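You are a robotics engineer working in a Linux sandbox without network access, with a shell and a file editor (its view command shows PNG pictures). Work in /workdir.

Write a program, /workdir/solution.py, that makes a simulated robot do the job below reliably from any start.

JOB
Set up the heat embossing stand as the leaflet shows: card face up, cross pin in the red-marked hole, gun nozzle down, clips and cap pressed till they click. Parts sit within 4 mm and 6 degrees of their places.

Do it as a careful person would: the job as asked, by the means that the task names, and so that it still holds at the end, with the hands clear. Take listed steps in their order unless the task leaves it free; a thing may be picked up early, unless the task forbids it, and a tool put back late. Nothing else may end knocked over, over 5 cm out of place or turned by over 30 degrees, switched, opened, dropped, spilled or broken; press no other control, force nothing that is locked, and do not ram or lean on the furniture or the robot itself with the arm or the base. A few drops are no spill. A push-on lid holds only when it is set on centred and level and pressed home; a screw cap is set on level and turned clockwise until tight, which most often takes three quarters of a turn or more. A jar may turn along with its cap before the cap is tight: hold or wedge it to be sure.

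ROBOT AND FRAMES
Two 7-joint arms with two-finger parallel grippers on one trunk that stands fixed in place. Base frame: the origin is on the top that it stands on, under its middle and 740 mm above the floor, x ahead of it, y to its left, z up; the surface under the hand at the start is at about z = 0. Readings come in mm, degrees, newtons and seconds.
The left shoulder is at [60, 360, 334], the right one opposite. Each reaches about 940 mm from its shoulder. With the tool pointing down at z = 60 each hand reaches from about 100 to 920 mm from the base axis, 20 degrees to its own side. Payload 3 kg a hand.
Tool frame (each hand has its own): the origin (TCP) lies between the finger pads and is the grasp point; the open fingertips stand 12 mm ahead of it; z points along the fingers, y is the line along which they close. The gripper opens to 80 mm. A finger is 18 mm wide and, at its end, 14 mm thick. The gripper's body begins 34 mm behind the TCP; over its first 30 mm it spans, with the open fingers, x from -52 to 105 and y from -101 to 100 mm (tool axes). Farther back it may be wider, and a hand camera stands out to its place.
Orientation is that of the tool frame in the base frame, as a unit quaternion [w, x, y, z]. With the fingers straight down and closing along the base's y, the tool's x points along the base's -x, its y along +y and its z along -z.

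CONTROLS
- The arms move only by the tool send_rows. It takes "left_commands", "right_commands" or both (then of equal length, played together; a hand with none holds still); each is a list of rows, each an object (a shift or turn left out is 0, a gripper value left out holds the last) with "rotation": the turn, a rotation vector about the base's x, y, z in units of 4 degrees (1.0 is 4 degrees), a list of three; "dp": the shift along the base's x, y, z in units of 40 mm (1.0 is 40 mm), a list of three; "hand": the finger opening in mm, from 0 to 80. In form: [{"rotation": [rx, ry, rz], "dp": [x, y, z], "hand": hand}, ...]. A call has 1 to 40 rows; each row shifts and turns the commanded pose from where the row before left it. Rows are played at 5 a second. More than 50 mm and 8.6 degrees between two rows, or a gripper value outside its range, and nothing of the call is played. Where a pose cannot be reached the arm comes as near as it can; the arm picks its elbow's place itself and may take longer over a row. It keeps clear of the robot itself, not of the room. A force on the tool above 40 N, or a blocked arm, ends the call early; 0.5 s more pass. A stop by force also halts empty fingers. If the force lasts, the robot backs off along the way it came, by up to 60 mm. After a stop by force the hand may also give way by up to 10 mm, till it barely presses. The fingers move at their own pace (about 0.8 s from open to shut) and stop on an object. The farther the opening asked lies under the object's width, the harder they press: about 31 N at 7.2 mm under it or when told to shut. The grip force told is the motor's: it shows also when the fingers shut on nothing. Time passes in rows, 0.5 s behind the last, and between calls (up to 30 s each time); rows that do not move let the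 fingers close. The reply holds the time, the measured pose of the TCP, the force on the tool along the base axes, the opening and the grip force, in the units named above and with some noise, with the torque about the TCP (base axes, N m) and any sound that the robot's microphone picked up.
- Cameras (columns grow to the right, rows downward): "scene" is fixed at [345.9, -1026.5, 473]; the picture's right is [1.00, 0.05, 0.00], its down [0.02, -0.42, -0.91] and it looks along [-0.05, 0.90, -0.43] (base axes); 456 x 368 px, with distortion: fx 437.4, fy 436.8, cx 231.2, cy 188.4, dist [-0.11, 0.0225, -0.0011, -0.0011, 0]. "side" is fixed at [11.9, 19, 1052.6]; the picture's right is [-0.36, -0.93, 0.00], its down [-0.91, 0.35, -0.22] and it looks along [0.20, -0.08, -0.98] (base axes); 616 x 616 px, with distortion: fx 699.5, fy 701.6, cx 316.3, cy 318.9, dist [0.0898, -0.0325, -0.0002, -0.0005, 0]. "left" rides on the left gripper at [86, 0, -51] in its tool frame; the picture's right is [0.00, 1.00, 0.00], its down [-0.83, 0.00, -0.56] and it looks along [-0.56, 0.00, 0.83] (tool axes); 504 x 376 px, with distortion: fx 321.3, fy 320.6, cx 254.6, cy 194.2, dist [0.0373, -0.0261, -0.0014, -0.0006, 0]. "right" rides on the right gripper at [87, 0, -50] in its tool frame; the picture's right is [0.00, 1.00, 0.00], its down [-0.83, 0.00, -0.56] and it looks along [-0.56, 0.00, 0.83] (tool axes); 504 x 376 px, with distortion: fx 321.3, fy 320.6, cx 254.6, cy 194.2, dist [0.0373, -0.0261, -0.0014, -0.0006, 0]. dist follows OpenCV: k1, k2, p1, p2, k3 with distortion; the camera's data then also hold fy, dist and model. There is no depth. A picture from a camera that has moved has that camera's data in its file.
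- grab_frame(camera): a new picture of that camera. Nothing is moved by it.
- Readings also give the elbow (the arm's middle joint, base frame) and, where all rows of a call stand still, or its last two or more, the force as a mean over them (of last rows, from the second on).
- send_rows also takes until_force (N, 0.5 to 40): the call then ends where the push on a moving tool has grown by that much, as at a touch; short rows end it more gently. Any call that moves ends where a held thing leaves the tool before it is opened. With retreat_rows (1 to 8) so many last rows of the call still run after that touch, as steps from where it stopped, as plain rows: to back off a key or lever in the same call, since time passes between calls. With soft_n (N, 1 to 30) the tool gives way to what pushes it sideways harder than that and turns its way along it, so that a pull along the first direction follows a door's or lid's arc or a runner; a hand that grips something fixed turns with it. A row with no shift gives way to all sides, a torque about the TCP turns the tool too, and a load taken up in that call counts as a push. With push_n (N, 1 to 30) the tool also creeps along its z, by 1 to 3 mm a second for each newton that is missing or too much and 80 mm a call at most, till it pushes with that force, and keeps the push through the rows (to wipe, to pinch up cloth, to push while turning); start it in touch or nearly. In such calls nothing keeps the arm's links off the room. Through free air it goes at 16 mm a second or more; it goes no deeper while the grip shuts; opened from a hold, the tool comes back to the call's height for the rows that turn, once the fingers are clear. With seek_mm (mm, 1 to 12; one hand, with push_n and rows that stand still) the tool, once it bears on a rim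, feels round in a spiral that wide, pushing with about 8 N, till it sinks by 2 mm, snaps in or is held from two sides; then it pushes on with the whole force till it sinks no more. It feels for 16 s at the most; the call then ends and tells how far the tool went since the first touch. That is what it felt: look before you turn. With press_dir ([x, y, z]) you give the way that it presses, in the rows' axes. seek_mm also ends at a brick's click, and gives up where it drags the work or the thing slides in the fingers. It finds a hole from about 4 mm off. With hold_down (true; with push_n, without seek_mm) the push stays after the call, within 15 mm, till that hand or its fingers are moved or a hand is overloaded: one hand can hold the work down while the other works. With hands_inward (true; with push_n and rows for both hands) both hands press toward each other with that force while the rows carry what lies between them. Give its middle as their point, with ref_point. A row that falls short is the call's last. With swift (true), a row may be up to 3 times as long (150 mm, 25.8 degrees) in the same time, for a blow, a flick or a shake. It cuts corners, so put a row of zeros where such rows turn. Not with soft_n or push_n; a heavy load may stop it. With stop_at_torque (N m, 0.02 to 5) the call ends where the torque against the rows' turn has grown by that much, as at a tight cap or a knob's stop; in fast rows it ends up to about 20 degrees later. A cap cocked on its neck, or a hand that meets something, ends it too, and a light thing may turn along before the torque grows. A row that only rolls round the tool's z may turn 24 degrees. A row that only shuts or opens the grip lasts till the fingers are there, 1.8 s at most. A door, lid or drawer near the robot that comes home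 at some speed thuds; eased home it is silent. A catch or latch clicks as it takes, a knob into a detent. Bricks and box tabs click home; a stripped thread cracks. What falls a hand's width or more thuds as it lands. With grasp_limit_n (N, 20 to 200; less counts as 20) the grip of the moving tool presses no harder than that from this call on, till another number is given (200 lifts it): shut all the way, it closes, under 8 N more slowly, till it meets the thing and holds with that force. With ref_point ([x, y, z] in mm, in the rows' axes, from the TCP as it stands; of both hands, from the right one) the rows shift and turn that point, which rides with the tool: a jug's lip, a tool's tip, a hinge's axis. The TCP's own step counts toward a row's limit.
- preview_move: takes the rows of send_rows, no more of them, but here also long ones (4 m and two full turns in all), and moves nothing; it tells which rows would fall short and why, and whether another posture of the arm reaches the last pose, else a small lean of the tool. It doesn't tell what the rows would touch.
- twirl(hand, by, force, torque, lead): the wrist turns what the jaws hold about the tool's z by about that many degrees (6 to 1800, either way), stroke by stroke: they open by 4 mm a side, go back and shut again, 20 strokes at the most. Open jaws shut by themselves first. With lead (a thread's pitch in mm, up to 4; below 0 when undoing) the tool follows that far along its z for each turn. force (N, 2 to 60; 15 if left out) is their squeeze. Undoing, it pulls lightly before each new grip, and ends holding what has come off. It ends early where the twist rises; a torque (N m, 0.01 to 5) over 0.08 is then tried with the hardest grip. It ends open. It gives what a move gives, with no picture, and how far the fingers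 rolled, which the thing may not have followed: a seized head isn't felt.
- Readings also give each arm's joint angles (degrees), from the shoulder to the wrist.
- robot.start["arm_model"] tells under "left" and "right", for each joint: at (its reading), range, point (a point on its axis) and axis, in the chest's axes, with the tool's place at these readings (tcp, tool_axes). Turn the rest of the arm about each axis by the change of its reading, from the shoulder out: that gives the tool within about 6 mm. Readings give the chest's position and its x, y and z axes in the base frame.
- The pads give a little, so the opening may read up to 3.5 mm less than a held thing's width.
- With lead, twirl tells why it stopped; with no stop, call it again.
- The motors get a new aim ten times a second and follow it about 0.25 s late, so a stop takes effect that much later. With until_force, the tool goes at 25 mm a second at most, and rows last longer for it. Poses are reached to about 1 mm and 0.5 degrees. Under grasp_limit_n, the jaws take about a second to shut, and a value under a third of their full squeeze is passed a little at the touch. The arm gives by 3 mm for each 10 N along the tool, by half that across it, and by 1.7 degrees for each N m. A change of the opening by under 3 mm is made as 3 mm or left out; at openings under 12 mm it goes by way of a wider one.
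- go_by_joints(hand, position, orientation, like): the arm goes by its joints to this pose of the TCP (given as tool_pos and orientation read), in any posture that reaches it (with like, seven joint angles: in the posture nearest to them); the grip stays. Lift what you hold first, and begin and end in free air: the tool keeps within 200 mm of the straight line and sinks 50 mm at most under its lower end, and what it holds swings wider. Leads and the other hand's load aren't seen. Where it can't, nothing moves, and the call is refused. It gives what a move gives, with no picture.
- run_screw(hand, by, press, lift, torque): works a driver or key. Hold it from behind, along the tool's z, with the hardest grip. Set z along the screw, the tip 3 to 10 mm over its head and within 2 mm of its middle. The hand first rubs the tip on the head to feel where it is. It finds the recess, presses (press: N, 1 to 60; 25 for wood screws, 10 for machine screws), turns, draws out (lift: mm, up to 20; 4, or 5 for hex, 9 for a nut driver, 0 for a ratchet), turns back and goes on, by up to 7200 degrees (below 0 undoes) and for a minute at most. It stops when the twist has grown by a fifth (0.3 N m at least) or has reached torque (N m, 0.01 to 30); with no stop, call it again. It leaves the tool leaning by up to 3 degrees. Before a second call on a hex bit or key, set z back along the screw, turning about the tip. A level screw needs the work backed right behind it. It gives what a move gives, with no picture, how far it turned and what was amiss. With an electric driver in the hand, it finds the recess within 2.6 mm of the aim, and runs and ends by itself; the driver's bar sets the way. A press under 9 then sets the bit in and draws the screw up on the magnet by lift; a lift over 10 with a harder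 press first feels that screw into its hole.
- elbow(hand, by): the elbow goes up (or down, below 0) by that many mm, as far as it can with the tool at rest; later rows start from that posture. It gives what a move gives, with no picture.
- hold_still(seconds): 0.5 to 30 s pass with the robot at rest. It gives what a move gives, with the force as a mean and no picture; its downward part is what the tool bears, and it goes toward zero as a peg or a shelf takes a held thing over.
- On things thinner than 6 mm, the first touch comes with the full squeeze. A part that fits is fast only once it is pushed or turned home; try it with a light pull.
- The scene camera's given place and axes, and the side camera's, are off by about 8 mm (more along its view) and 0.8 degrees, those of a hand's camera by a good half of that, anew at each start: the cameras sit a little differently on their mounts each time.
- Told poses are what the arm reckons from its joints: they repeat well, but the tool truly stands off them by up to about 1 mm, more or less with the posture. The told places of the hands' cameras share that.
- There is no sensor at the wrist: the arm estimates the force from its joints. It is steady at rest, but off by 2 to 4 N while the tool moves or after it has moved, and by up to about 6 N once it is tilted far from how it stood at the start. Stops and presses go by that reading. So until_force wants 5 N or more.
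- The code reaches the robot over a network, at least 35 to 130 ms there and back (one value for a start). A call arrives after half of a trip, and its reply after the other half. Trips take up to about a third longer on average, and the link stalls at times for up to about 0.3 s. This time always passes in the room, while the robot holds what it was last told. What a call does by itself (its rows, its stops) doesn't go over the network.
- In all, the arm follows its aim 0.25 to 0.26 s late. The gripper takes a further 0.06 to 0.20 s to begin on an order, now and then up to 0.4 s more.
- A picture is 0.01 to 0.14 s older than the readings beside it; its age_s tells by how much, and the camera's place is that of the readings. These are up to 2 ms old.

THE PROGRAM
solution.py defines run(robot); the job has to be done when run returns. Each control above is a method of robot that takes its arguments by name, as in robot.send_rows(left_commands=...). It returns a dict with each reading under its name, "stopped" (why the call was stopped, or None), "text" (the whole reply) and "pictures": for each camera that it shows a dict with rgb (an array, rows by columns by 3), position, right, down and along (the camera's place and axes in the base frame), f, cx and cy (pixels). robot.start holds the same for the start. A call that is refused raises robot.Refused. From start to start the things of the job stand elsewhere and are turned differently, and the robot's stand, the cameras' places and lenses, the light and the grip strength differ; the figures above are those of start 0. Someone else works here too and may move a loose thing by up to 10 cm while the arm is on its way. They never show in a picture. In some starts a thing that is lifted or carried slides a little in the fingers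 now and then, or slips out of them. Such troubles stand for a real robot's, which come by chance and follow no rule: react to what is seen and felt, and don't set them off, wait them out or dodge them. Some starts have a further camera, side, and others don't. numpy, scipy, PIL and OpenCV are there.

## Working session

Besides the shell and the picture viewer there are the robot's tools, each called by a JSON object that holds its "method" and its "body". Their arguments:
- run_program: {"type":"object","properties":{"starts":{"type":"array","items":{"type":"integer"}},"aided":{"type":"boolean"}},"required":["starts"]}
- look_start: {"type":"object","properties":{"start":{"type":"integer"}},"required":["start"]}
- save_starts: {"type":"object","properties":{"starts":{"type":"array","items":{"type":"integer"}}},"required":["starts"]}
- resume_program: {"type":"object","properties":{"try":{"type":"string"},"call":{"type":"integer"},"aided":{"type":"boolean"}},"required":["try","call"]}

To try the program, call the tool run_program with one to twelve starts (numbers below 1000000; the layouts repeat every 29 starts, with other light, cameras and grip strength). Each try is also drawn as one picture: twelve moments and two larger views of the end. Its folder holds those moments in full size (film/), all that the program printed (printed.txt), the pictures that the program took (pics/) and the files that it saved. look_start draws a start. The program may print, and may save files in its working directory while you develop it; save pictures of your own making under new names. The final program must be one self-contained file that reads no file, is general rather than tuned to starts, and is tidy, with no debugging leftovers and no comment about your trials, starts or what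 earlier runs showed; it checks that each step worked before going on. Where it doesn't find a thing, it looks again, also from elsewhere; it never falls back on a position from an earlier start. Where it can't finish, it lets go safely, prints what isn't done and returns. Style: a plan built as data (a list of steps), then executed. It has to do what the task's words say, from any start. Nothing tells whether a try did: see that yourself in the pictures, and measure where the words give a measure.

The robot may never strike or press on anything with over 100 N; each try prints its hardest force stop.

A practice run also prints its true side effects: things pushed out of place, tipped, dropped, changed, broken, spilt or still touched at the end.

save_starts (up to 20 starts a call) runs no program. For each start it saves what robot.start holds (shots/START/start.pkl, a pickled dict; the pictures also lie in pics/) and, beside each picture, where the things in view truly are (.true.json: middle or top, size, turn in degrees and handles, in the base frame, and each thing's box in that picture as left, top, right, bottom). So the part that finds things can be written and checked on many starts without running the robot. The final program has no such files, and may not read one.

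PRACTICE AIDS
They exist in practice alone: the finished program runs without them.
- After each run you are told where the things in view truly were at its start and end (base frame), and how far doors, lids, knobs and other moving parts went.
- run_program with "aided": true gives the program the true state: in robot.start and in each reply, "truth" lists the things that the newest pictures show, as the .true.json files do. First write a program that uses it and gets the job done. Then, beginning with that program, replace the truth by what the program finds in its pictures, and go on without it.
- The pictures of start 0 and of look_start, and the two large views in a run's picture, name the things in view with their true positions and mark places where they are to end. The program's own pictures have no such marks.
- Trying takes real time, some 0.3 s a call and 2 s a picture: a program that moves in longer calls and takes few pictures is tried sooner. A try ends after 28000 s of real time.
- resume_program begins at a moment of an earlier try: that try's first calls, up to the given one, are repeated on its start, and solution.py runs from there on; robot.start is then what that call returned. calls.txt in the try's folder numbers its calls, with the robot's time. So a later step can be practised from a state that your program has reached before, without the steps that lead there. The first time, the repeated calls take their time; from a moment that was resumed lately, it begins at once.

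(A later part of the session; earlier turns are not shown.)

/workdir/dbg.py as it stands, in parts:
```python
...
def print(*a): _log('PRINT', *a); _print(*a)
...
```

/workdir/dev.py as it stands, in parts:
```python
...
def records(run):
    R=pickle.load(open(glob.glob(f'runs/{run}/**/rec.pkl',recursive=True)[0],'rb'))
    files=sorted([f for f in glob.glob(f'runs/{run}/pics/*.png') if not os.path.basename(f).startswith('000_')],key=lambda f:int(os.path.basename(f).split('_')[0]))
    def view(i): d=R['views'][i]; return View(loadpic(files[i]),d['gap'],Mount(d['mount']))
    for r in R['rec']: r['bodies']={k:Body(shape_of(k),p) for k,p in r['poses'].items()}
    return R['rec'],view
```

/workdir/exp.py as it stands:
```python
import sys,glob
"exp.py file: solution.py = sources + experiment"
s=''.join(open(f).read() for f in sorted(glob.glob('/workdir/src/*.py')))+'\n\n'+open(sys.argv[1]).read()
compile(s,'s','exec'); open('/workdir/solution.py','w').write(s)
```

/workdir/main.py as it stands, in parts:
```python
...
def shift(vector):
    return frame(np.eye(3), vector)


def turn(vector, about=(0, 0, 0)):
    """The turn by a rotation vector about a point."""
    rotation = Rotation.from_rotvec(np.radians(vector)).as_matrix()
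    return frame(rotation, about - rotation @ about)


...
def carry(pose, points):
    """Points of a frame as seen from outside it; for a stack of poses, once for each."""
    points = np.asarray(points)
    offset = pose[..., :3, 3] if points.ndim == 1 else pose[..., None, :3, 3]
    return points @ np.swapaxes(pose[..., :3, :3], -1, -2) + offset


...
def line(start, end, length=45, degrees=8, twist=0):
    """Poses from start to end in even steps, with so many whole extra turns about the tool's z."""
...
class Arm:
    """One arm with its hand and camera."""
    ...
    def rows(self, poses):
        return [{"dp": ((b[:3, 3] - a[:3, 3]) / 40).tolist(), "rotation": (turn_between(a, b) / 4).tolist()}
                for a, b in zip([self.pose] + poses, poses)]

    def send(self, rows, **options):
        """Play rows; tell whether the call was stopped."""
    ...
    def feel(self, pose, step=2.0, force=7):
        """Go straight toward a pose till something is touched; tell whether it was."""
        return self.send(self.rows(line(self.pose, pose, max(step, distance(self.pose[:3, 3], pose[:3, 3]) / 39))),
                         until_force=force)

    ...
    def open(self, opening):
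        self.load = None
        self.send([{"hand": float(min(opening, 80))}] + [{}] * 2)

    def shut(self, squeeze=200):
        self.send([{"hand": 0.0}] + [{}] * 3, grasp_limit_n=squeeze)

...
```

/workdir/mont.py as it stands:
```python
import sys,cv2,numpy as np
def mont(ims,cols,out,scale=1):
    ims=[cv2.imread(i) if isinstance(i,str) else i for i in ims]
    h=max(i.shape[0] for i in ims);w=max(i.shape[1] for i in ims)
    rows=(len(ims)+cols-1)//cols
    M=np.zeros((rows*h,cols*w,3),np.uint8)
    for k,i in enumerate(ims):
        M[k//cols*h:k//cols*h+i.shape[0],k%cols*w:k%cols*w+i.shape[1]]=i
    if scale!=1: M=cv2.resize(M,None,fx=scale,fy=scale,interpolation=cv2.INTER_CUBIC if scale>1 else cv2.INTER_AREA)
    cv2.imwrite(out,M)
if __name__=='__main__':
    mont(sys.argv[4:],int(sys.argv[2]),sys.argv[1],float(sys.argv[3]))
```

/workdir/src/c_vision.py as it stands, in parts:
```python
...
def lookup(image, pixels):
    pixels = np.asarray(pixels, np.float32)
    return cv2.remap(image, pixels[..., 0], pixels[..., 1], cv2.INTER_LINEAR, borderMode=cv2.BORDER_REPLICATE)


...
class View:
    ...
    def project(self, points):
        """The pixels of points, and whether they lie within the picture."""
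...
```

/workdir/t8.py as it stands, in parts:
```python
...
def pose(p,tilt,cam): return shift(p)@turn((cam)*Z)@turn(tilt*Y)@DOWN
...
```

```bash
cd /workdir && cat > x2.py <<'EOF'
class A(Arm):
    def view(self, reply): pass
    def read(self, r): self.r = r; return Arm.read(self, r)
    @property
    def F(self): return np.array(self.r['right_contact_force'])
def run(robot):
    np.set_printoptions(precision=1, suppress=True)
    rng = np.random.default_rng(SEED)
    def state():
        return {t['name'].split()[-1]: t for t in robot.grab_frame(camera='right')['truth']}
    arm = A(robot, 'right')
    d = -turn(-5 * Y)[:3, 2]
    home = shift(51.6 * d) @ arm.pose
    pivot = np.array([399.5, -64.5, 124.])
    arm.feel(shift(3 * d) @ home, force=15); arm.open(55)
    rest = shift([0.7, 0, 0]) @ turn(1 * Y, pivot) @ home
    T0 = state()
    for n in range(COUNT):
        arm.send(arm.rows([rest]) + [{}]); arm.shut()
        dx, dy, lean, depth = rng.uniform(-1.2, 1.2), rng.uniform(-1, 1), rng.uniform(*LEAN), rng.uniform(*DEPTH)
        goal = shift([dx, dy, 0]) @ turn((4 - lean) * Y, pivot) @ rest
        arm.send(arm.rows([shift(-5 * d) @ rest, shift(-5 * d) @ goal]) + [{}])
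        F0 = arm.F
        arm.send(arm.rows(line(arm.pose, shift(depth * d) @ goal, 2)) + [{}])
        F, got = arm.F - F0, (arm.pose[:3, 3] - goal[:3, 3]) @ d
        arm.open(55)
        T = state()
        spin = (T['gun']['yaw'] - T0['gun']['yaw'] + 180) % 360 - 180
        pin = T['pin']['centre'][1] if 'pin' in T else 0
        print(f"{dx:.1f} {dy:.1f} L{lean:.1f} d{got:.1f} F{F[2]:.0f} s{spin:.0f} p{pin:.0f} t{T['gun']['tilt']}", end=' | ')
        T0 = T
        if abs(T['gun']['centre'][2] - 175) > 3: break
EOF
(cat x2.py; echo "SEED, COUNT, LEAN, DEPTH = 1, 40, (4.2, 5.6), (-2, 1)") > /tmp/x.py; python3 exp.py /tmp/x.py
```

```text
(no output)
```

{"method": "resume_program", "body": {"try": "030_start15", "call": 396, "aided": true}}

```text
start 15: the program ran to its end; ended at 619 s after 105 calls; force stops 0; side effects: stand gun is still touched; picture: runs/032_start15/film.png
truly, at the start (base frame, mm): gold powder pot middle [140.0, 6.0, 19.0], turned -85.0 degrees; copper powder pot middle [309.0, -203.0, 28.0], turned -73.0 degrees; silver powder pot middle [245.0, -18.0, 28.0], turned 140.0 degrees; white tile middle [380.0, 296.0, 12.0], turned 96.0 degrees; powdered card middle [380.0, 205.0, 20.0], turned -90.0 degrees; square column middle [490.0, 85.0, 88.0], turned -90.0 degrees; cross pin middle [406.0, -288.0, 18.0], turned 152.0 degrees; holder arm middle [372.0, 95.0, 25.0], turned -90.0 degrees; cordless heat gun middle [496.0, -360.0, 32.0], turned -180.0 degrees; red clip middle [170.0, 197.0, 9.0], turned -132.0 degrees; red clip middle [303.0, 259.0, 18.0], turned 52.0 degrees; column cap middle [227.0, 43.0, 17.0], turned -88.0 degrees; heat stand leaflet middle [670.0, -125.0, 133.0], turned -92.0 degrees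; stand base middle [430.0, -100.0, 31.0], turned -90.0 degrees; purple project board middle [385.0, -100.0, 16.0], turned -90.0 degrees; napkin middle [431.0, 461.0, 27.0], its own corners [[329.0, 567.0, 45.0], [367.0, 430.0, 0.0], [522.0, 366.0, 8.0], [581.0, 447.0, 15.0]], 23% lying open
truly, at the end (base frame, mm): gold powder pot middle [381.0, -185.0, 42.0], turned -75.0 degrees; copper powder pot middle [430.0, -186.0, 42.0], turned -92.0 degrees; silver powder pot middle [480.0, -186.0, 42.0], turned 106.0 degrees; white tile middle [402.0, -65.0, 27.0], turned 90.0 degrees; powdered card middle [402.0, -65.0, 32.0], turned -91.0 degrees; square column middle [478.0, -65.0, 102.0], turned -90.0 degrees; cross pin middle [554.0, -201.0, 11.0], turned -156.0 degrees; holder arm middle [435.0, -65.0, 68.0], turned -90.0 degrees; cordless heat gun middle [402.0, -65.0, 129.0], turned -133.0 degrees; red clip middle [403.0, -118.0, 44.0], turned 21.0 degrees; column cap middle [477.0, -65.0, 181.0], turned -108.0 degrees; stand base middle [431.0, -100.0, 31.0], turned -90.0 degrees; purple project board middle [385.0, -100.0, 16.0], turned -90.0 degrees; heat stand leaflet middle [670.0, -125.0, 133.0], turned -92.0 degrees
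0.0 0.9 L4.4 d0.3 F0 s0 p-70 t4 | -0.5 -0.2 L5.4 d-0.8 F1 s34 p-78 t15 | 0.1 -0.9 L5.3 d-0.6 F1 s-154 p-76 t4 | -0.4 0.6 L4.6 d-0.7 F0 s0 p-76 t4 | -0.9 -0.2 L4.5 d-1.3 F1 s1 p-76 t4 | 0.6 -0.4 L4.9 d-0.1 F4 s-1 p-76 t4 | 1.1 0.4 L5.0 d-1.1 F3 s0 p-76 t4 | -0.8 0.9 L4.9 d-1.8 F1 s1 p-76 t4 | 0.3 0.6 L5.1 d-0.5 F4 s0 p-76 t4 | -1.1 0.1 L4.8 d-2.0 F1 s0 p-76 t4 | 0.3 0.7 L5.0 d-0.9 F1 s0 p-76 t4 | 0.8 0.0 L4.9 d-0.6 F3 s0 p-75 t4 | -0.8 0.6 L5.2 d-0.5 F4 s0 p-76 t4 | -0.7 0.6 L4.5 d-1.4 F1 s1 p-75 t4 | 0.9 0.7 L5.4 d-0.3 F4 s0 p-76 t4 | -0.5 -1.0 L5.1 d-0.1 F2 s57 p-76 t5 | 0.8 -0.4 L4.5 d-0.3 F2 s8 p-201 t1 |
```

```bash
cd /workdir && (cat x2.py; echo "SEED, COUNT, LEAN, DEPTH = 2, 50, (4.0, 5.8), (2, 4.5)") > /tmp/x.py; python3 exp.py /tmp/x.py
```

```text
(no output)
```

{"method": "resume_program", "body": {"try": "030_start15", "call": 396, "aided": true}}

```text
start 15: the program ran to its end; ended at 825 s after 267 calls; force stops 0; side effects: stand gun is still touched; picture: runs/033_start15/film.png
truly, at the start (base frame, mm): gold powder pot middle [140.0, 6.0, 19.0], turned -85.0 degrees; copper powder pot middle [309.0, -203.0, 28.0], turned -73.0 degrees; silver powder pot middle [245.0, -18.0, 28.0], turned 140.0 degrees; white tile middle [380.0, 296.0, 12.0], turned 96.0 degrees; powdered card middle [380.0, 205.0, 20.0], turned -90.0 degrees; square column middle [490.0, 85.0, 88.0], turned -90.0 degrees; cross pin middle [406.0, -288.0, 18.0], turned 152.0 degrees; holder arm middle [372.0, 95.0, 25.0], turned -90.0 degrees; cordless heat gun middle [496.0, -360.0, 32.0], turned -180.0 degrees; red clip middle [170.0, 197.0, 9.0], turned -132.0 degrees; red clip middle [303.0, 259.0, 18.0], turned 52.0 degrees; column cap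 middle [227.0, 43.0, 17.0], turned -88.0 degrees; heat stand leaflet middle [670.0, -125.0, 133.0], turned -92.0 degrees; stand base middle [430.0, -100.0, 31.0], turned -90.0 degrees; purple project board middle [385.0, -100.0, 16.0], turned -90.0 degrees; napkin middle [431.0, 461.0, 27.0], its own corners [[329.0, 567.0, 45.0], [367.0, 430.0, 0.0], [522.0, 366.0, 8.0], [581.0, 447.0, 15.0]], 23% lying open
truly, at the end (base frame, mm): gold powder pot middle [381.0, -185.0, 42.0], turned -74.0 degrees; copper powder pot middle [430.0, -186.0, 42.0], turned -91.0 degrees; silver powder pot middle [481.0, -186.0, 42.0], turned 110.0 degrees; white tile middle [402.0, -65.0, 27.0], turned 90.0 degrees; powdered card middle [402.0, -65.0, 33.0], turned -91.0 degrees; square column middle [477.0, -64.0, 102.0], turned -91.0 degrees; cross pin middle [486.0, -115.0, 78.0], turned 150.0 degrees; holder arm middle [434.0, -62.0, 116.0], turned -92.0 degrees; cordless heat gun middle [390.0, -56.0, 178.0], turned -65.0 degrees; red clip middle [403.0, -12.0, 44.0], turned -161.0 degrees; red clip middle [402.0, -118.0, 44.0], turned 22.0 degrees; column cap middle [476.0, -63.0, 181.0], turned -107.0 degrees; stand base middle [430.0, -100.0, 31.0], turned -90.0 degrees; purple project board middle [385.0, -100.0, 16.0], turned -90.0 degrees; heat stand leaflet middle [670.0, -125.0, 133.0], turned -92.0 degrees
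-0.6 -0.4 L5.5 d1.3 F5 s-1 p-71 t4 | 0.2 0.5 L4.3 d-0.1 F9 s1 p-70 t4 | -0.5 0.3 L5.0 d1.2 F4 s0 p-70 t4 | -0.2 0.3 L4.8 d1.1 F9 s0 p-70 t4 | 1.1 0.4 L4.7 d1.9 F5 s0 p-70 t4 | -0.4 0.0 L5.6 d0.8 F10 s0 p-70 t4 | -0.4 0.8 L4.8 d3.0 F7 s0 p-70 t4 | -0.9 -0.8 L4.4 d1.0 F9 s0 p-70 t4 | 0.4 0.7 L5.2 d2.5 F6 s0 p-70 t4 | 0.0 0.2 L5.6 d1.5 F9 s1 p-70 t4 | 0.9 0.2 L5.5 d2.0 F4 s-1 p-70 t4 | 0.5 -0.3 L4.9 d0.3 F6 s0 p-70 t4 | -1.0 -0.9 L5.3 d1.2 F7 s1 p-70 t4 | 1.0 0.7 L4.7 d2.0 F8 s0 p-70 t4 | 0.2 0.5 L4.7 d1.6 F2 s0 p-70 t4 | -0.8 -0.6 L5.1 d1.1 F6 s1 p-71 t4 | -1.2 0.7 L4.2 d0.6 F12 s0 p-70 t4 | -0.0 0.2 L4.9 d2.2 F8 s0 p-70 t4 | 0.6 0.1 L5.1 d2.3 F6 s-1 p-70 t4 | 1.1 -0.5 L5.2 d1.8 F8 s1 p-70 t4 | -1.1 -0.4 L5.7 d2.2 F7 s0 p-70 t4 | -1.2 -0.4 L4.0 d0.4 F14 s0 p-70 t4 | -0.9 -0.9 L5.8 d2.9 F2 s30 p-77 t5 | -0.4 -0.9 L4.7 d0.8 F8 s-2 p-77 t4 | 0.1 -1.0 L4.3 d1.7 F6 s0 p-78 t4 | -0.1 -0.4 L5.1 d0.3 F9 s0 p-77 t4 | 1.0 0.9 L4.1 d1.7 F4 s0 p-77 t4 | 0.2 0.5 L4.1 d0.2 F7 s0 p-77 t4 | -0.1 0.3 L5.6 d1.3 F13 s0 p-77 t4 | 0.7 -0.9 L5.8 d2.6 F4 s0 p-77 t4 | -1.0 -0.5 L5.1 d1.0 F11 s0 p-77 t4 | -0.1 0.6 L5.5 d2.0 F7 s0 p-77 t4 | 0.7 -0.2 L5.8 d0.2 F10 s0 p-77 t4 | 1.1 -0.9 L5.6 d2.3 F6 s0 p-77 t4 | 0.5 -0.6 L5.0 d1.6 F5 s-1 p-78 t4 | -0.9 -1.0 L5.6 d1.5 F10 s0 p-77 t4 | -0.7 -0.5 L4.8 d2.2 F6 s1 p-77 t4 | -0.9 0.9 L5.7 d1.2 F5 s0 p-77 t4 | 0.3 -0.3 L5.3 d1.4 F3 s0 p-77 t4 | -0.1 0.2 L5.1 d1.5 F11 s0 p-77 t4 | 0.9 -0.5 L4.3 d1.9 F6 s0 p-77 t4 | 0.2 0.9 L5.3 d0.9 F11 s0 p-77 t4 | 1.1 -0.5 L4.5 d2.7 F2 s0 p-77 t4 | -0.5 0.3 L5.7 d0.6 F7 s-6 p-110 t9 |
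```

```bash
cd /workdir && python3 - <<'EOF'
s=open('x2.py').read()
s=s.replace("""        arm.send(arm.rows(line(arm.pose, shift(depth * d) @ goal, 2)) + [{}])
""","""        arm.feel(shift(8 * d) @ goal, 1.5, depth)
""").replace("arm.send(arm.rows([rest]) + [{}]); arm.shut()","arm.send(arm.rows([rest]) + [{}]); arm.shut()")
s=s.replace("""print(f"{dx:.1f} {dy:.1f} L{lean:.1f} d{got:.1f} F{F[2]:.0f} s{spin:.0f} p{pin:.0f} t{T['gun']['tilt']}", end=' | ')""",
"""kick = abs(spin) > 3 or abs(pin - last) > 1; last = pin
        print(f"L{lean:.1f}F{F[2]:.0f}" + (f" KICK({dx:.1f} {dy:.1f} d{got:.1f} s{spin:.0f} p{pin:.0f} t{T['gun']['tilt']})" if kick else ''), end=' ')""")
s=s.replace("    T0 = state()\n","    T0 = state(); last = T0['pin']['centre'][1]\n")
open('x2.py','w').write(s)
EOF
(cat x2.py; echo "SEED, COUNT, LEAN, DEPTH = 3, 60, (3.3, 6.0), (16, 22)") > /tmp/x.py; python3 exp.py /tmp/x.py
```

```text
(no output)
```

{"method": "resume_program", "body": {"try": "030_start15", "call": 396, "aided": true}}

```text
start 15: the program ran to its end; ended at 923 s after 315 calls; force stops 0; side effects: none; picture: runs/034_start15/film.png
truly, at the start (base frame, mm): gold powder pot middle [140.0, 6.0, 19.0], turned -85.0 degrees; copper powder pot middle [309.0, -203.0, 28.0], turned -73.0 degrees; silver powder pot middle [245.0, -18.0, 28.0], turned 140.0 degrees; white tile middle [380.0, 296.0, 12.0], turned 96.0 degrees; powdered card middle [380.0, 205.0, 20.0], turned -90.0 degrees; square column middle [490.0, 85.0, 88.0], turned -90.0 degrees; cross pin middle [406.0, -288.0, 18.0], turned 152.0 degrees; holder arm middle [372.0, 95.0, 25.0], turned -90.0 degrees; cordless heat gun middle [496.0, -360.0, 32.0], turned -180.0 degrees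; red clip middle [170.0, 197.0, 9.0], turned -132.0 degrees; red clip middle [303.0, 259.0, 18.0], turned 52.0 degrees; column cap middle [227.0, 43.0, 17.0], turned -88.0 degrees; heat stand leaflet middle [670.0, -125.0, 133.0], turned -92.0 degrees; stand base middle [430.0, -100.0, 31.0], turned -90.0 degrees; purple project board middle [385.0, -100.0, 16.0], turned -90.0 degrees; napkin middle [431.0, 461.0, 27.0], its own corners [[329.0, 567.0, 45.0], [367.0, 430.0, 0.0], [522.0, 366.0, 8.0], [581.0, 447.0, 15.0]], 23% lying open
truly, at the end (base frame, mm): gold powder pot middle [378.0, -190.0, 46.0], turned -74.0 degrees; copper powder pot middle [457.0, -261.0, 26.0], turned -129.0 degrees; silver powder pot middle [530.0, -129.0, 32.0], turned -157.0 degrees; white tile middle [403.0, -65.0, 27.0], turned 90.0 degrees; powdered card middle [403.0, -65.0, 33.0], turned -90.0 degrees; square column middle [477.0, -64.0, 102.0], turned -90.0 degrees; cross pin middle [477.0, -90.0, 108.0], turned 177.0 degrees; holder arm middle [433.0, -64.0, 126.0], turned -90.0 degrees; cordless heat gun middle [393.0, -152.0, 51.0], turned 85.0 degrees; red clip middle [403.0, -11.0, 44.0], turned -161.0 degrees; red clip middle [403.0, -117.0, 44.0], turned 22.0 degrees; column cap middle [475.0, -64.0, 181.0], turned -109.0 degrees; stand base middle [431.0, -99.0, 31.0], turned -90.0 degrees; purple project board middle [386.0, -100.0, 16.0], turned -90.0 degrees; heat stand leaflet middle [670.0, -125.0, 133.0], turned -92.0 degrees
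L5.5F16 L4.6F8 L4.4F18 L5.3F8 L5.2F6 L4.1F4 L4.6F7 L4.3F4 L3.9F6 L5.2F6 L5.1F5 L5.7F6 L4.6F4 L5.7F8 L5.0F6 L5.3F5 L5.6F6 L4.9F7 L3.4F8 KICK(0.7 0.6 d0.5 s-64 p-74 t4) L3.9F7 KICK(-1.0 -0.6 d0.6 s47 p-74 t4) L4.6F8 L3.9F7 L5.1F6 L5.1F7 L4.6F6 L5.4F8 L3.9F6 L5.8F8 L4.6F6 L4.8F20 L5.3F5 L4.6F5 L4.2F8 L4.5F6 L3.8F7 L4.2F6 L3.7F5 L4.7F5 L5.1F19 L4.8F4 L3.8F17 L3.3F7 L3.9F6 L5.2F5 L4.6F6 L4.5F6 L3.3F6 L4.8F7 L4.8F4 L5.1F7 L3.4F7 KICK(0.7 -0.0 d-0.0 s-80 p-84 t3) L5.0F1 KICK(0.9 0.3 d8.4 s-106 p-90 t96)
```

```bash
cd /workdir && sed -i 's|        arm.feel(shift(8 \* d) @ goal, 1.5, depth)|        arm.feel(shift(8 * d) @ goal, 1.5, depth); arm.send(arm.rows([shift(2 * d) @ arm.pose]) + [{}])|' x2.py && (cat x2.py; echo "SEED, COUNT, LEAN, DEPTH = 4, 60, (3.2, 6.2), (10, 12)") > /tmp/x.py; python3 exp.py /tmp/x.py
```

```text
(no output)
```

{"method": "resume_program", "body": {"try": "030_start15", "call": 396, "aided": true}}

```text
start 15: the program ran to its end; ended at 1069 s after 423 calls; force stops 0; side effects: none; picture: runs/035_start15/film.png
truly, at the start (base frame, mm): gold powder pot middle [140.0, 6.0, 19.0], turned -85.0 degrees; copper powder pot middle [309.0, -203.0, 28.0], turned -73.0 degrees; silver powder pot middle [245.0, -18.0, 28.0], turned 140.0 degrees; white tile middle [380.0, 296.0, 12.0], turned 96.0 degrees; powdered card middle [380.0, 205.0, 20.0], turned -90.0 degrees; square column middle [490.0, 85.0, 88.0], turned -90.0 degrees; cross pin middle [406.0, -288.0, 18.0], turned 152.0 degrees; holder arm middle [372.0, 95.0, 25.0], turned -90.0 degrees; cordless heat gun middle [496.0, -360.0, 32.0], turned -180.0 degrees; red clip middle [170.0, 197.0, 9.0], turned -132.0 degrees; red clip middle [303.0, 259.0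, 18.0], turned 52.0 degrees; column cap middle [227.0, 43.0, 17.0], turned -88.0 degrees; heat stand leaflet middle [670.0, -125.0, 133.0], turned -92.0 degrees; stand base middle [430.0, -100.0, 31.0], turned -90.0 degrees; purple project board middle [385.0, -100.0, 16.0], turned -90.0 degrees; napkin middle [431.0, 461.0, 27.0], its own corners [[329.0, 567.0, 45.0], [367.0, 430.0, 0.0], [522.0, 366.0, 8.0], [581.0, 447.0, 15.0]], 23% lying open
truly, at the end (base frame, mm): gold powder pot middle [382.0, -185.0, 42.0], turned -75.0 degrees; copper powder pot middle [431.0, -185.0, 42.0], turned -91.0 degrees; silver powder pot middle [480.0, -186.0, 42.0], turned 109.0 degrees; white tile middle [403.0, -65.0, 27.0], turned 90.0 degrees; powdered card middle [404.0, -65.0, 33.0], turned -90.0 degrees; square column middle [477.0, -64.0, 102.0], turned -90.0 degrees; cross pin middle [477.0, -73.0, 110.0], turned -1.0 degrees; holder arm middle [433.0, -64.0, 126.0], turned -90.0 degrees; cordless heat gun middle [396.0, -63.0, 174.0], turned 144.0 degrees; red clip middle [404.0, -11.0, 44.0], turned -162.0 degrees; red clip middle [403.0, -117.0, 44.0], turned 21.0 degrees; column cap middle [475.0, -64.0, 181.0], turned -108.0 degrees; stand base middle [431.0, -99.0, 31.0], turned -90.0 degrees; purple project board middle [385.0, -100.0, 16.0], turned -90.0 degrees; heat stand leaflet middle [670.0, -125.0, 133.0], turned -92.0 degrees
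L6.1F8 L5.6F10 L5.9F11 L6.2F8 L3.7F10 KICK(1.1 0.9 d2.7 s47 p-75 t4) L5.2F9 L4.7F10 L4.8F8 L4.0F10 L4.6F11 L3.8F9 L3.9F9 L5.4F8 L5.7F15 L6.1F8 L5.9F7 L3.5F8 L3.9F11 L3.9F11 L4.8F10 L4.3F10 L4.9F9 L3.4F9 KICK(-1.0 -0.5 d2.9 s100 p-73 t2) L5.2F11 KICK(-0.0 -0.8 d3.2 s8 p-75 t4) L6.0F9 L5.3F10 L4.3F10 L4.1F10 L5.7F12 L4.7F10 L5.7F9 KICK(-0.3 0.1 d3.2 s23 p-73 t4) L4.8F10 L5.9F8 L5.1F9 L3.5F11 L3.9F9 L5.3F10 L4.4F11 L5.6F10 L4.2F12 L5.9F8 L4.0F12 L5.1F8 L3.5F9 L6.2F10 KICK(-1.2 0.4 d3.0 s30 p-73 t4) L6.1F11 L4.4F8 L5.4F11 L5.9F15 L4.8F13 L5.7F9 L5.9F8 L3.5F9 L3.9F11 L4.1F10 L5.9F10 KICK(0.7 -0.3 d2.1 s9 p-73 t4) L6.2F10 L6.0F8 L4.0F13 L4.2F8
```

```bash
cd /workdir && awk -F'[][ ]' '$2>=84 && $2<=220' runs/030_start14/log.txt | cut -c1-190
```

```text
[88 134] refine card e[0.3 -0.4 -1.2] lean 0.0/0 yaw -0.2/-90 0.85 13
[88 134] leg card right [380. 155. 28.] tilt 0 cam -90 -> [402. -116. 42.] tilt 0 cam -90 0.0s
[94 141] shut 53.0 [42. 40. 16. 112. -19. 31. -20.] [527. 0. 30. -32.]
[98 146] load card e[0.2 0.7 -1. ] lean 0.3/1 yaw -0.2/-90 0.25
[98 146] track base e[-0. -0.2 -1.2] lean 0.0/0 yaw -0.2/-90 0.20 |
[104 152] settle [0.4 -0.5 -0.4] [23. 16. 10. 151. -11. 14. -46.] [340. 0. 14. -54.]
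[105 154] feel touch [0.4 0.3 3.9] F [-1.0, 0.9, 2.1] gap 53.0
[105 154] short 1.9
[109 158] track base e[0.1 -0.3 -1.4] lean 0.0/0 yaw -0.1/-90 0.22 |
[109 158] PRINT Trying again, as the card is not where it was.
[125 182] find card e[1.4 -1.1 1.3] lean 0.0/0 yaw -0.5/-91
[125 182] leg card left [404. -116. 43.] tilt 0 cam 89 -> [402. -115. 41.] tilt 0 cam 90 0.0s
[133 198] refine card e[0.5 -1.3 0.6] lean 0.0/0 yaw -1.0/-91 0.69 4
[133 198] leg card left [403. -116. 43.] tilt 0 cam 89 -> [402. -115. 41.] tilt 0 cam 90 0.1s
[139 205] shut 55.5 [34. 36. 19. 117. -23. 30. -21.] [505. 0. 28. -36.]
[144 208] load card e[-0.2 -2.2 0.3] lean 1.0/1 yaw 0.1/-90 0.85
[144 208] track base e[0.5 -1.5 -0.5] lean 0.0/0 yaw 0.0/-90 0.63 |
[146 211] settle [0. 0.1 0.5] [34. 35. 20. 117. -22. 32. -22.] [505. 0. 31. -36.]
[147 213] feel touch [-0.2 -0.4 5.3] F [0.5, 0.2, 1.8] gap 55.5
[147 213] short 3.3
[151 217] track base e[0.2 -1.6 -0. ] lean 0.0/0 yaw -0.0/-90 0.70 |
[151 217] refine card e[0.3 -0.5 1.2] lean 3.0/4 yaw -0.6/-90 0.74 1
[151 217] confirm card e[0.4 -0.8 0.8] lean 2.7/4 yaw -0.6/-90 0.73
[151 217] leg first clip right [271. 206. 28.] tilt 10 cam -80 -> [402. -170. 53.] tilt 10 cam -130 1.2s
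[158 230] elbow right [218. -149. 527.] -> [203. -144. 532.] [49. 39. 24. 105. -26. 50. -12.] tool moved 0.3
[158 230] elbow right hand out of reach, approached as far as the arm can = row 1
[160 231] refine first clip e[0.3 -0.5 -0. ] lean 0.0/0 0.86 13
[160 231] leg first clip right [271. 206. 28.] tilt 10 cam -80 -> [402. -170. 53.] tilt 10 cam -130 1.2s
[166 239] shut 16.7 [50. 43. 22. 105. -28. 46. -11.] [554. 5. 42. -26.]
[170 244] load first clip e[-0.3 -1. -0.1] lean 0.1/0 0.72
[170 244] track base e[-0.2 -0. -1. ] lean 0.0/0 yaw -0.0/-90 0.82 |
[171 245] settle [-0. 0.3 0. ] [18. 12. 11. 151. -13. 27. -10.] [342. 4. 28. -17.]
[172 247] feel touch [0.1 -0.1 9.6] F [-1.7, -0.1, 1.3] gap 16.7
[173 252] wiggle [401.9 -167.7 58.3] [-0.9, -1.2, 1.6]
[174 253] feel touch [-0.1 -0.4 4.1] F [-0.5, 1.3, 2.0] gap 16.7
[174 253] short 2.1
[179 258] send_rows heard = snap -0.4 28.2
[184 264] track base e[-0.2 -0.2 -1.1] lean 0.0/0 yaw 0.1/-90 0.75 |
[184 264] refine first clip e[-0.1 -0.3 -1. ] lean 0.0/0 0.86 1
[184 264] confirm first clip e[-0.1 -0.3 -1. ] lean 0.3/0 0.86
[184 264] leg second clip right [210. 91. 23.] tilt 27 cam -31 -> [402. -62. 50.] tilt 0 cam -90 1.0s
[189 270] elbow right [144. -192. 602.] -> [144. -192. 602.] [54. 21. 22. 139. -74. 35. -10.] tool moved 0.4
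[189 270] elbow right hand out of reach, approached as far as the arm can = row 1
[191 272] refine second clip e[0.6 -0. -0.2] lean 27.4/28 0.85 13
[191 272] leg second clip right [210. 92. 23.] tilt 27 cam -31 -> [402. -62. 50.] tilt 0 cam -90 1.0s
[197 280] shut 16.5 [54. 28. 19. 135. -79. 35. -7.] [391. 40. 19. -44.]
[201 285] load second clip e[-0.2 -1.5 -0. ] lean 0.6/1 0.66
[201 285] track base e[0.4 -0.1 -1.5] lean 0.0/0 yaw -0.1/-90 0.24 |
[202 286] settle [0. -0.3 -0.2] [15. 19. 22. 145. -22. 18. -33.] [369. 0. 18. -49.]
[203 288] feel touch [0.2 0.6 10. ] F [-0.8, 1.1, 1.8] gap 16.5
[204 292] wiggle [402.9 -62.3 57. ] [-0.5, -0.3, -0.4]
[205 294] feel touch [-0.7 0.5 5.8] F [-2.1, 1.4, 2.9] gap 16.5
[205 294] short 3.8
[212 301] STOPPED stopped in row 2 (right hand): the force on the tool passed its limit at 40 N (the readings are from after the stop); the commanded pose is now the measured one
[216 306] track base e[0.3 -0.2 -1.3] lean 0.0/0 yaw 0.0/-90 0.59 |
[216 306] refine second clip e[0.5 -0.3 -0.6] lean 2.4/4 0.86 1
[216 306] confirm second clip e[0.5 -0.8 -0.1] lean 0.3/4 0.82
```

```bash
cd /workdir && awk -F'[][ ]' '$2>=216 && $2<=240' runs/030_start14/log.txt | cut -c1-190; cat ov.py; python3 ov.py 030_start14 3 1 88:card 98:card:base 109:base:tile 133:card 151:card 216:card
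```

```text
[216 306] track base e[0.3 -0.2 -1.3] lean 0.0/0 yaw 0.0/-90 0.59 |
[216 306] refine second clip e[0.5 -0.3 -0.6] lean 2.4/4 0.86 1
[216 306] confirm second clip e[0.5 -0.8 -0.1] lean 0.3/4 0.82
[221 316] shut 0.0 [30. 21. 21. 129. -14. 32. -40.] [455. 0. 32. -49.]
[222 320] feel touch [-0.2 -1.4 6. ] F [0.2, -1.0, 2.7] gap 0.0
[224 322] send_rows heard = snap 7.9 -1.0
[228 326] track base e[0.8 -1.9 -0.3] lean 0.0/0 yaw -0.1/-90 0.74 |
[228 326] refine second clip e[0.7 -0.3 1.2] lean 0.0/0 0.75 2
[228 326] confirm second clip e[0.8 -0.6 0.8] lean 0.4/0 0.81
[228 326] leg gold pot left [199. -59. 31.] tilt 6 cam 70 -> [381. -238. 54.] tilt 6 cam 40 0.9s
[234 331] refine gold pot e[-0.1 -1.5 -0.2] lean 0.0/0 0.66 13
[234 331] leg gold pot left [199. -60. 31.] tilt 6 cam 70 -> [381. -238. 54.] tilt 6 cam 40 0.8s
from dev import *
"ov.py run cols size n[:name+name]... overlay of the records at call numbers"
rec,view=records(sys.argv[1]); show=[]
for a in sys.argv[4:]:
    n,*names=a.split(':'); rs=[r for r in rec if r['n']==int(n)]; r=rs[-1]; B=r['bodies']; names=names or [x['name'] for x in rs]
    v=view(r['view']); im=cv2.resize((255*(v.image[:,:,::-1]/255.)**.7).astype(np.uint8),None,fx=float(sys.argv[3]),fy=float(sys.argv[3]),interpolation=cv2.INTER_CUBIC); S=float(sys.argv[3])
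    for k,c in zip(names,[(0,255,0),(0,255,255),(255,0,255),(255,255,0)]):
        k=[x for x in B if k in x][0]
        for q in v.project(v.edges(B[k],[b for j,b in B.items() if j!=k])[0])[0]: cv2.circle(im,tuple(((q+.5)*S*4-2).astype(int)),4,c,-1,cv2.LINE_AA,2)
    cv2.putText(im,a,(5,15),0,.5,(255,255,255)); show.append(im)
mont(show,int(sys.argv[2]),'v/s.png')
```

View /workdir/v/s.png

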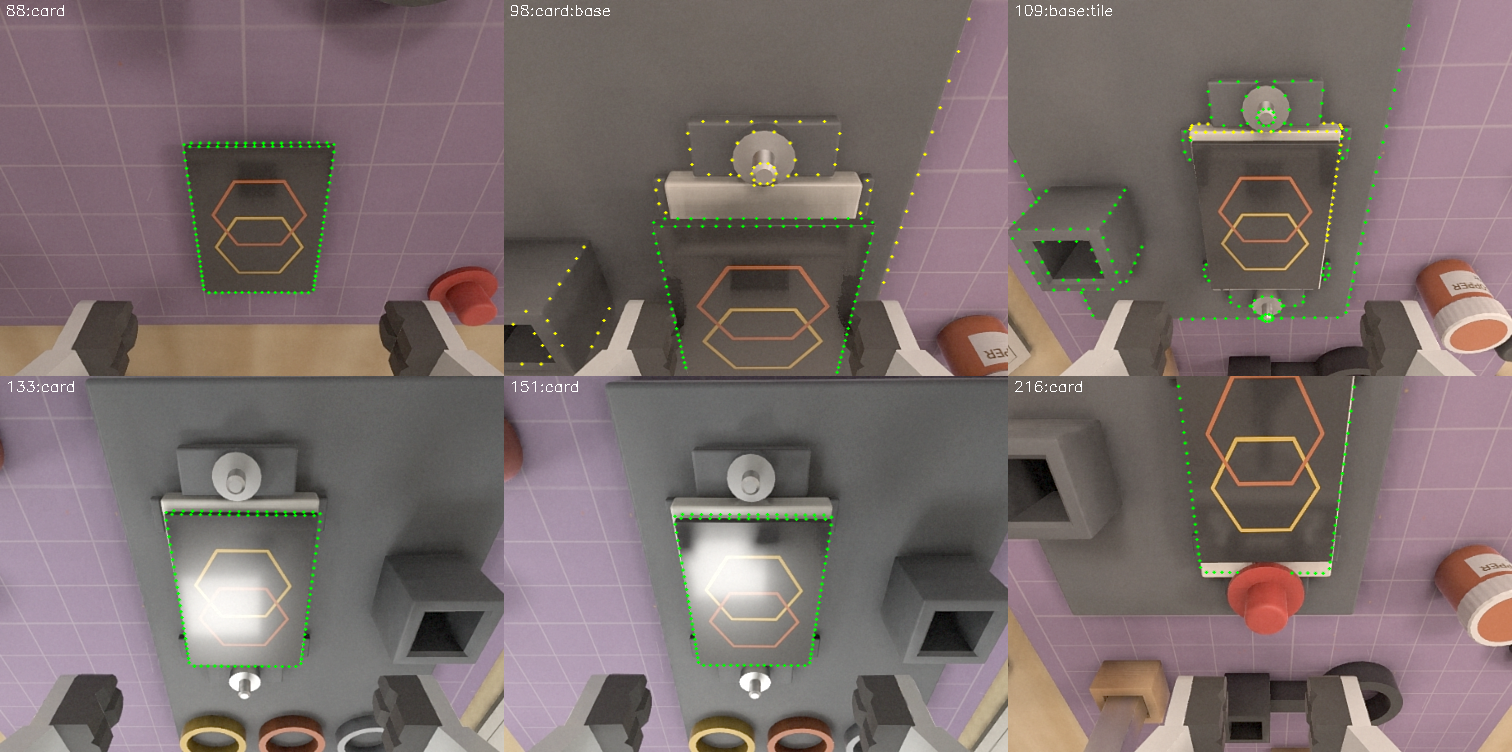

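```bash
cd /workdir && cat > /tmp/h.py <<'EOF'
import sys; sys.path.insert(0,'/workdir')
from dev import *
ims=[]
for run in ('030_start14','030_start13','030_start16'):
    rec,view=records(run); r=[r for r in rec if r['name']=='card' and r['tag']=='refine'][0]; v=view(r['view']); b=r['bodies']['card']
    x,y=np.meshgrid(np.arange(-30,30,.125),np.arange(-42,42,.125)); P=carry(b.pose,np.dstack([x,y,0*x+3]).reshape(-1,3))
    im=lookup(v.image,v.project(P)[0].reshape(*x.shape,2)); ims.append((255*(im[:,:,::-1]/255)**.7).astype(np.uint8))
    col=im[:,220:260].mean(1)[:,0]; col=col-np.median(col); ys=np.arange(-42,42,.125); m=(col>col[60:-60].max()*.4)&(abs(ys)<36); e=ys[np.flatnonzero(np.diff(m.astype(int)))]; print(e)
    for yc in (e[[0,1,4,5]].mean(),e[[2,3,6,7]].mean()):
      row=im[int((yc+42)*8),:,0]; row=row-np.median(row); xs=np.arange(-30,30,.125); m=(row>row[30:-30].max()*.5)&(abs(xs)<25); print(yc,xs[np.flatnonzero(np.diff(m.astype(int)))])
cv2.imwrite('v/s.png',np.hstack(ims)[::2,::2])
EOF
python3 /tmp/h.py; cat t10.py | head -20
```

```text
[-25.88 -24.75  -8.12  -6.62   6.88   8.12  24.88  26.  ]
-8.90625 [-19.75 -18.25  18.    19.38]
9.03125 [-19.75 -18.38  18.    19.25]
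[-26.   -24.88  -8.25  -6.75   6.75   8.12  24.88  26.12]
-9.0 [-19.88 -18.38  18.    19.5 ]
9.0 [-19.88 -18.38  18.12  19.38]
[-26.75 -25.    -8.88  -6.75   6.12   8.12  24.12  25.88]
-9.375 [-20.25 -18.62  17.25  19.  ]
8.59375 [-20.25 -18.75  17.25  18.75]
from dev import *
def truth(s):
    T={}
    for f in glob.glob(f'shots/{s}/pics/*.true.json'):
        j=json.load(open(f)); j=j if isinstance(j,list) else [v for v in j.values() if isinstance(v,list)][0]
        for t in j:
            if 'centre' in t: T[t['name'],tuple(t['centre'])]=t
    return list(T.values())
if __name__=='__main__':
  for s in range(29):
    o=''
    for t in truth(s):
        c=np.array(t['centre']); d=min(distance(c[:2],np.array([60,360])),distance(c[:2],np.array([60,-360])))
        if d<215 or c[0]<150: o+=f" | {t['name']} {c.round()} d={d:.0f} tilt {t.get('tilt')}"
    print(s,o)
```

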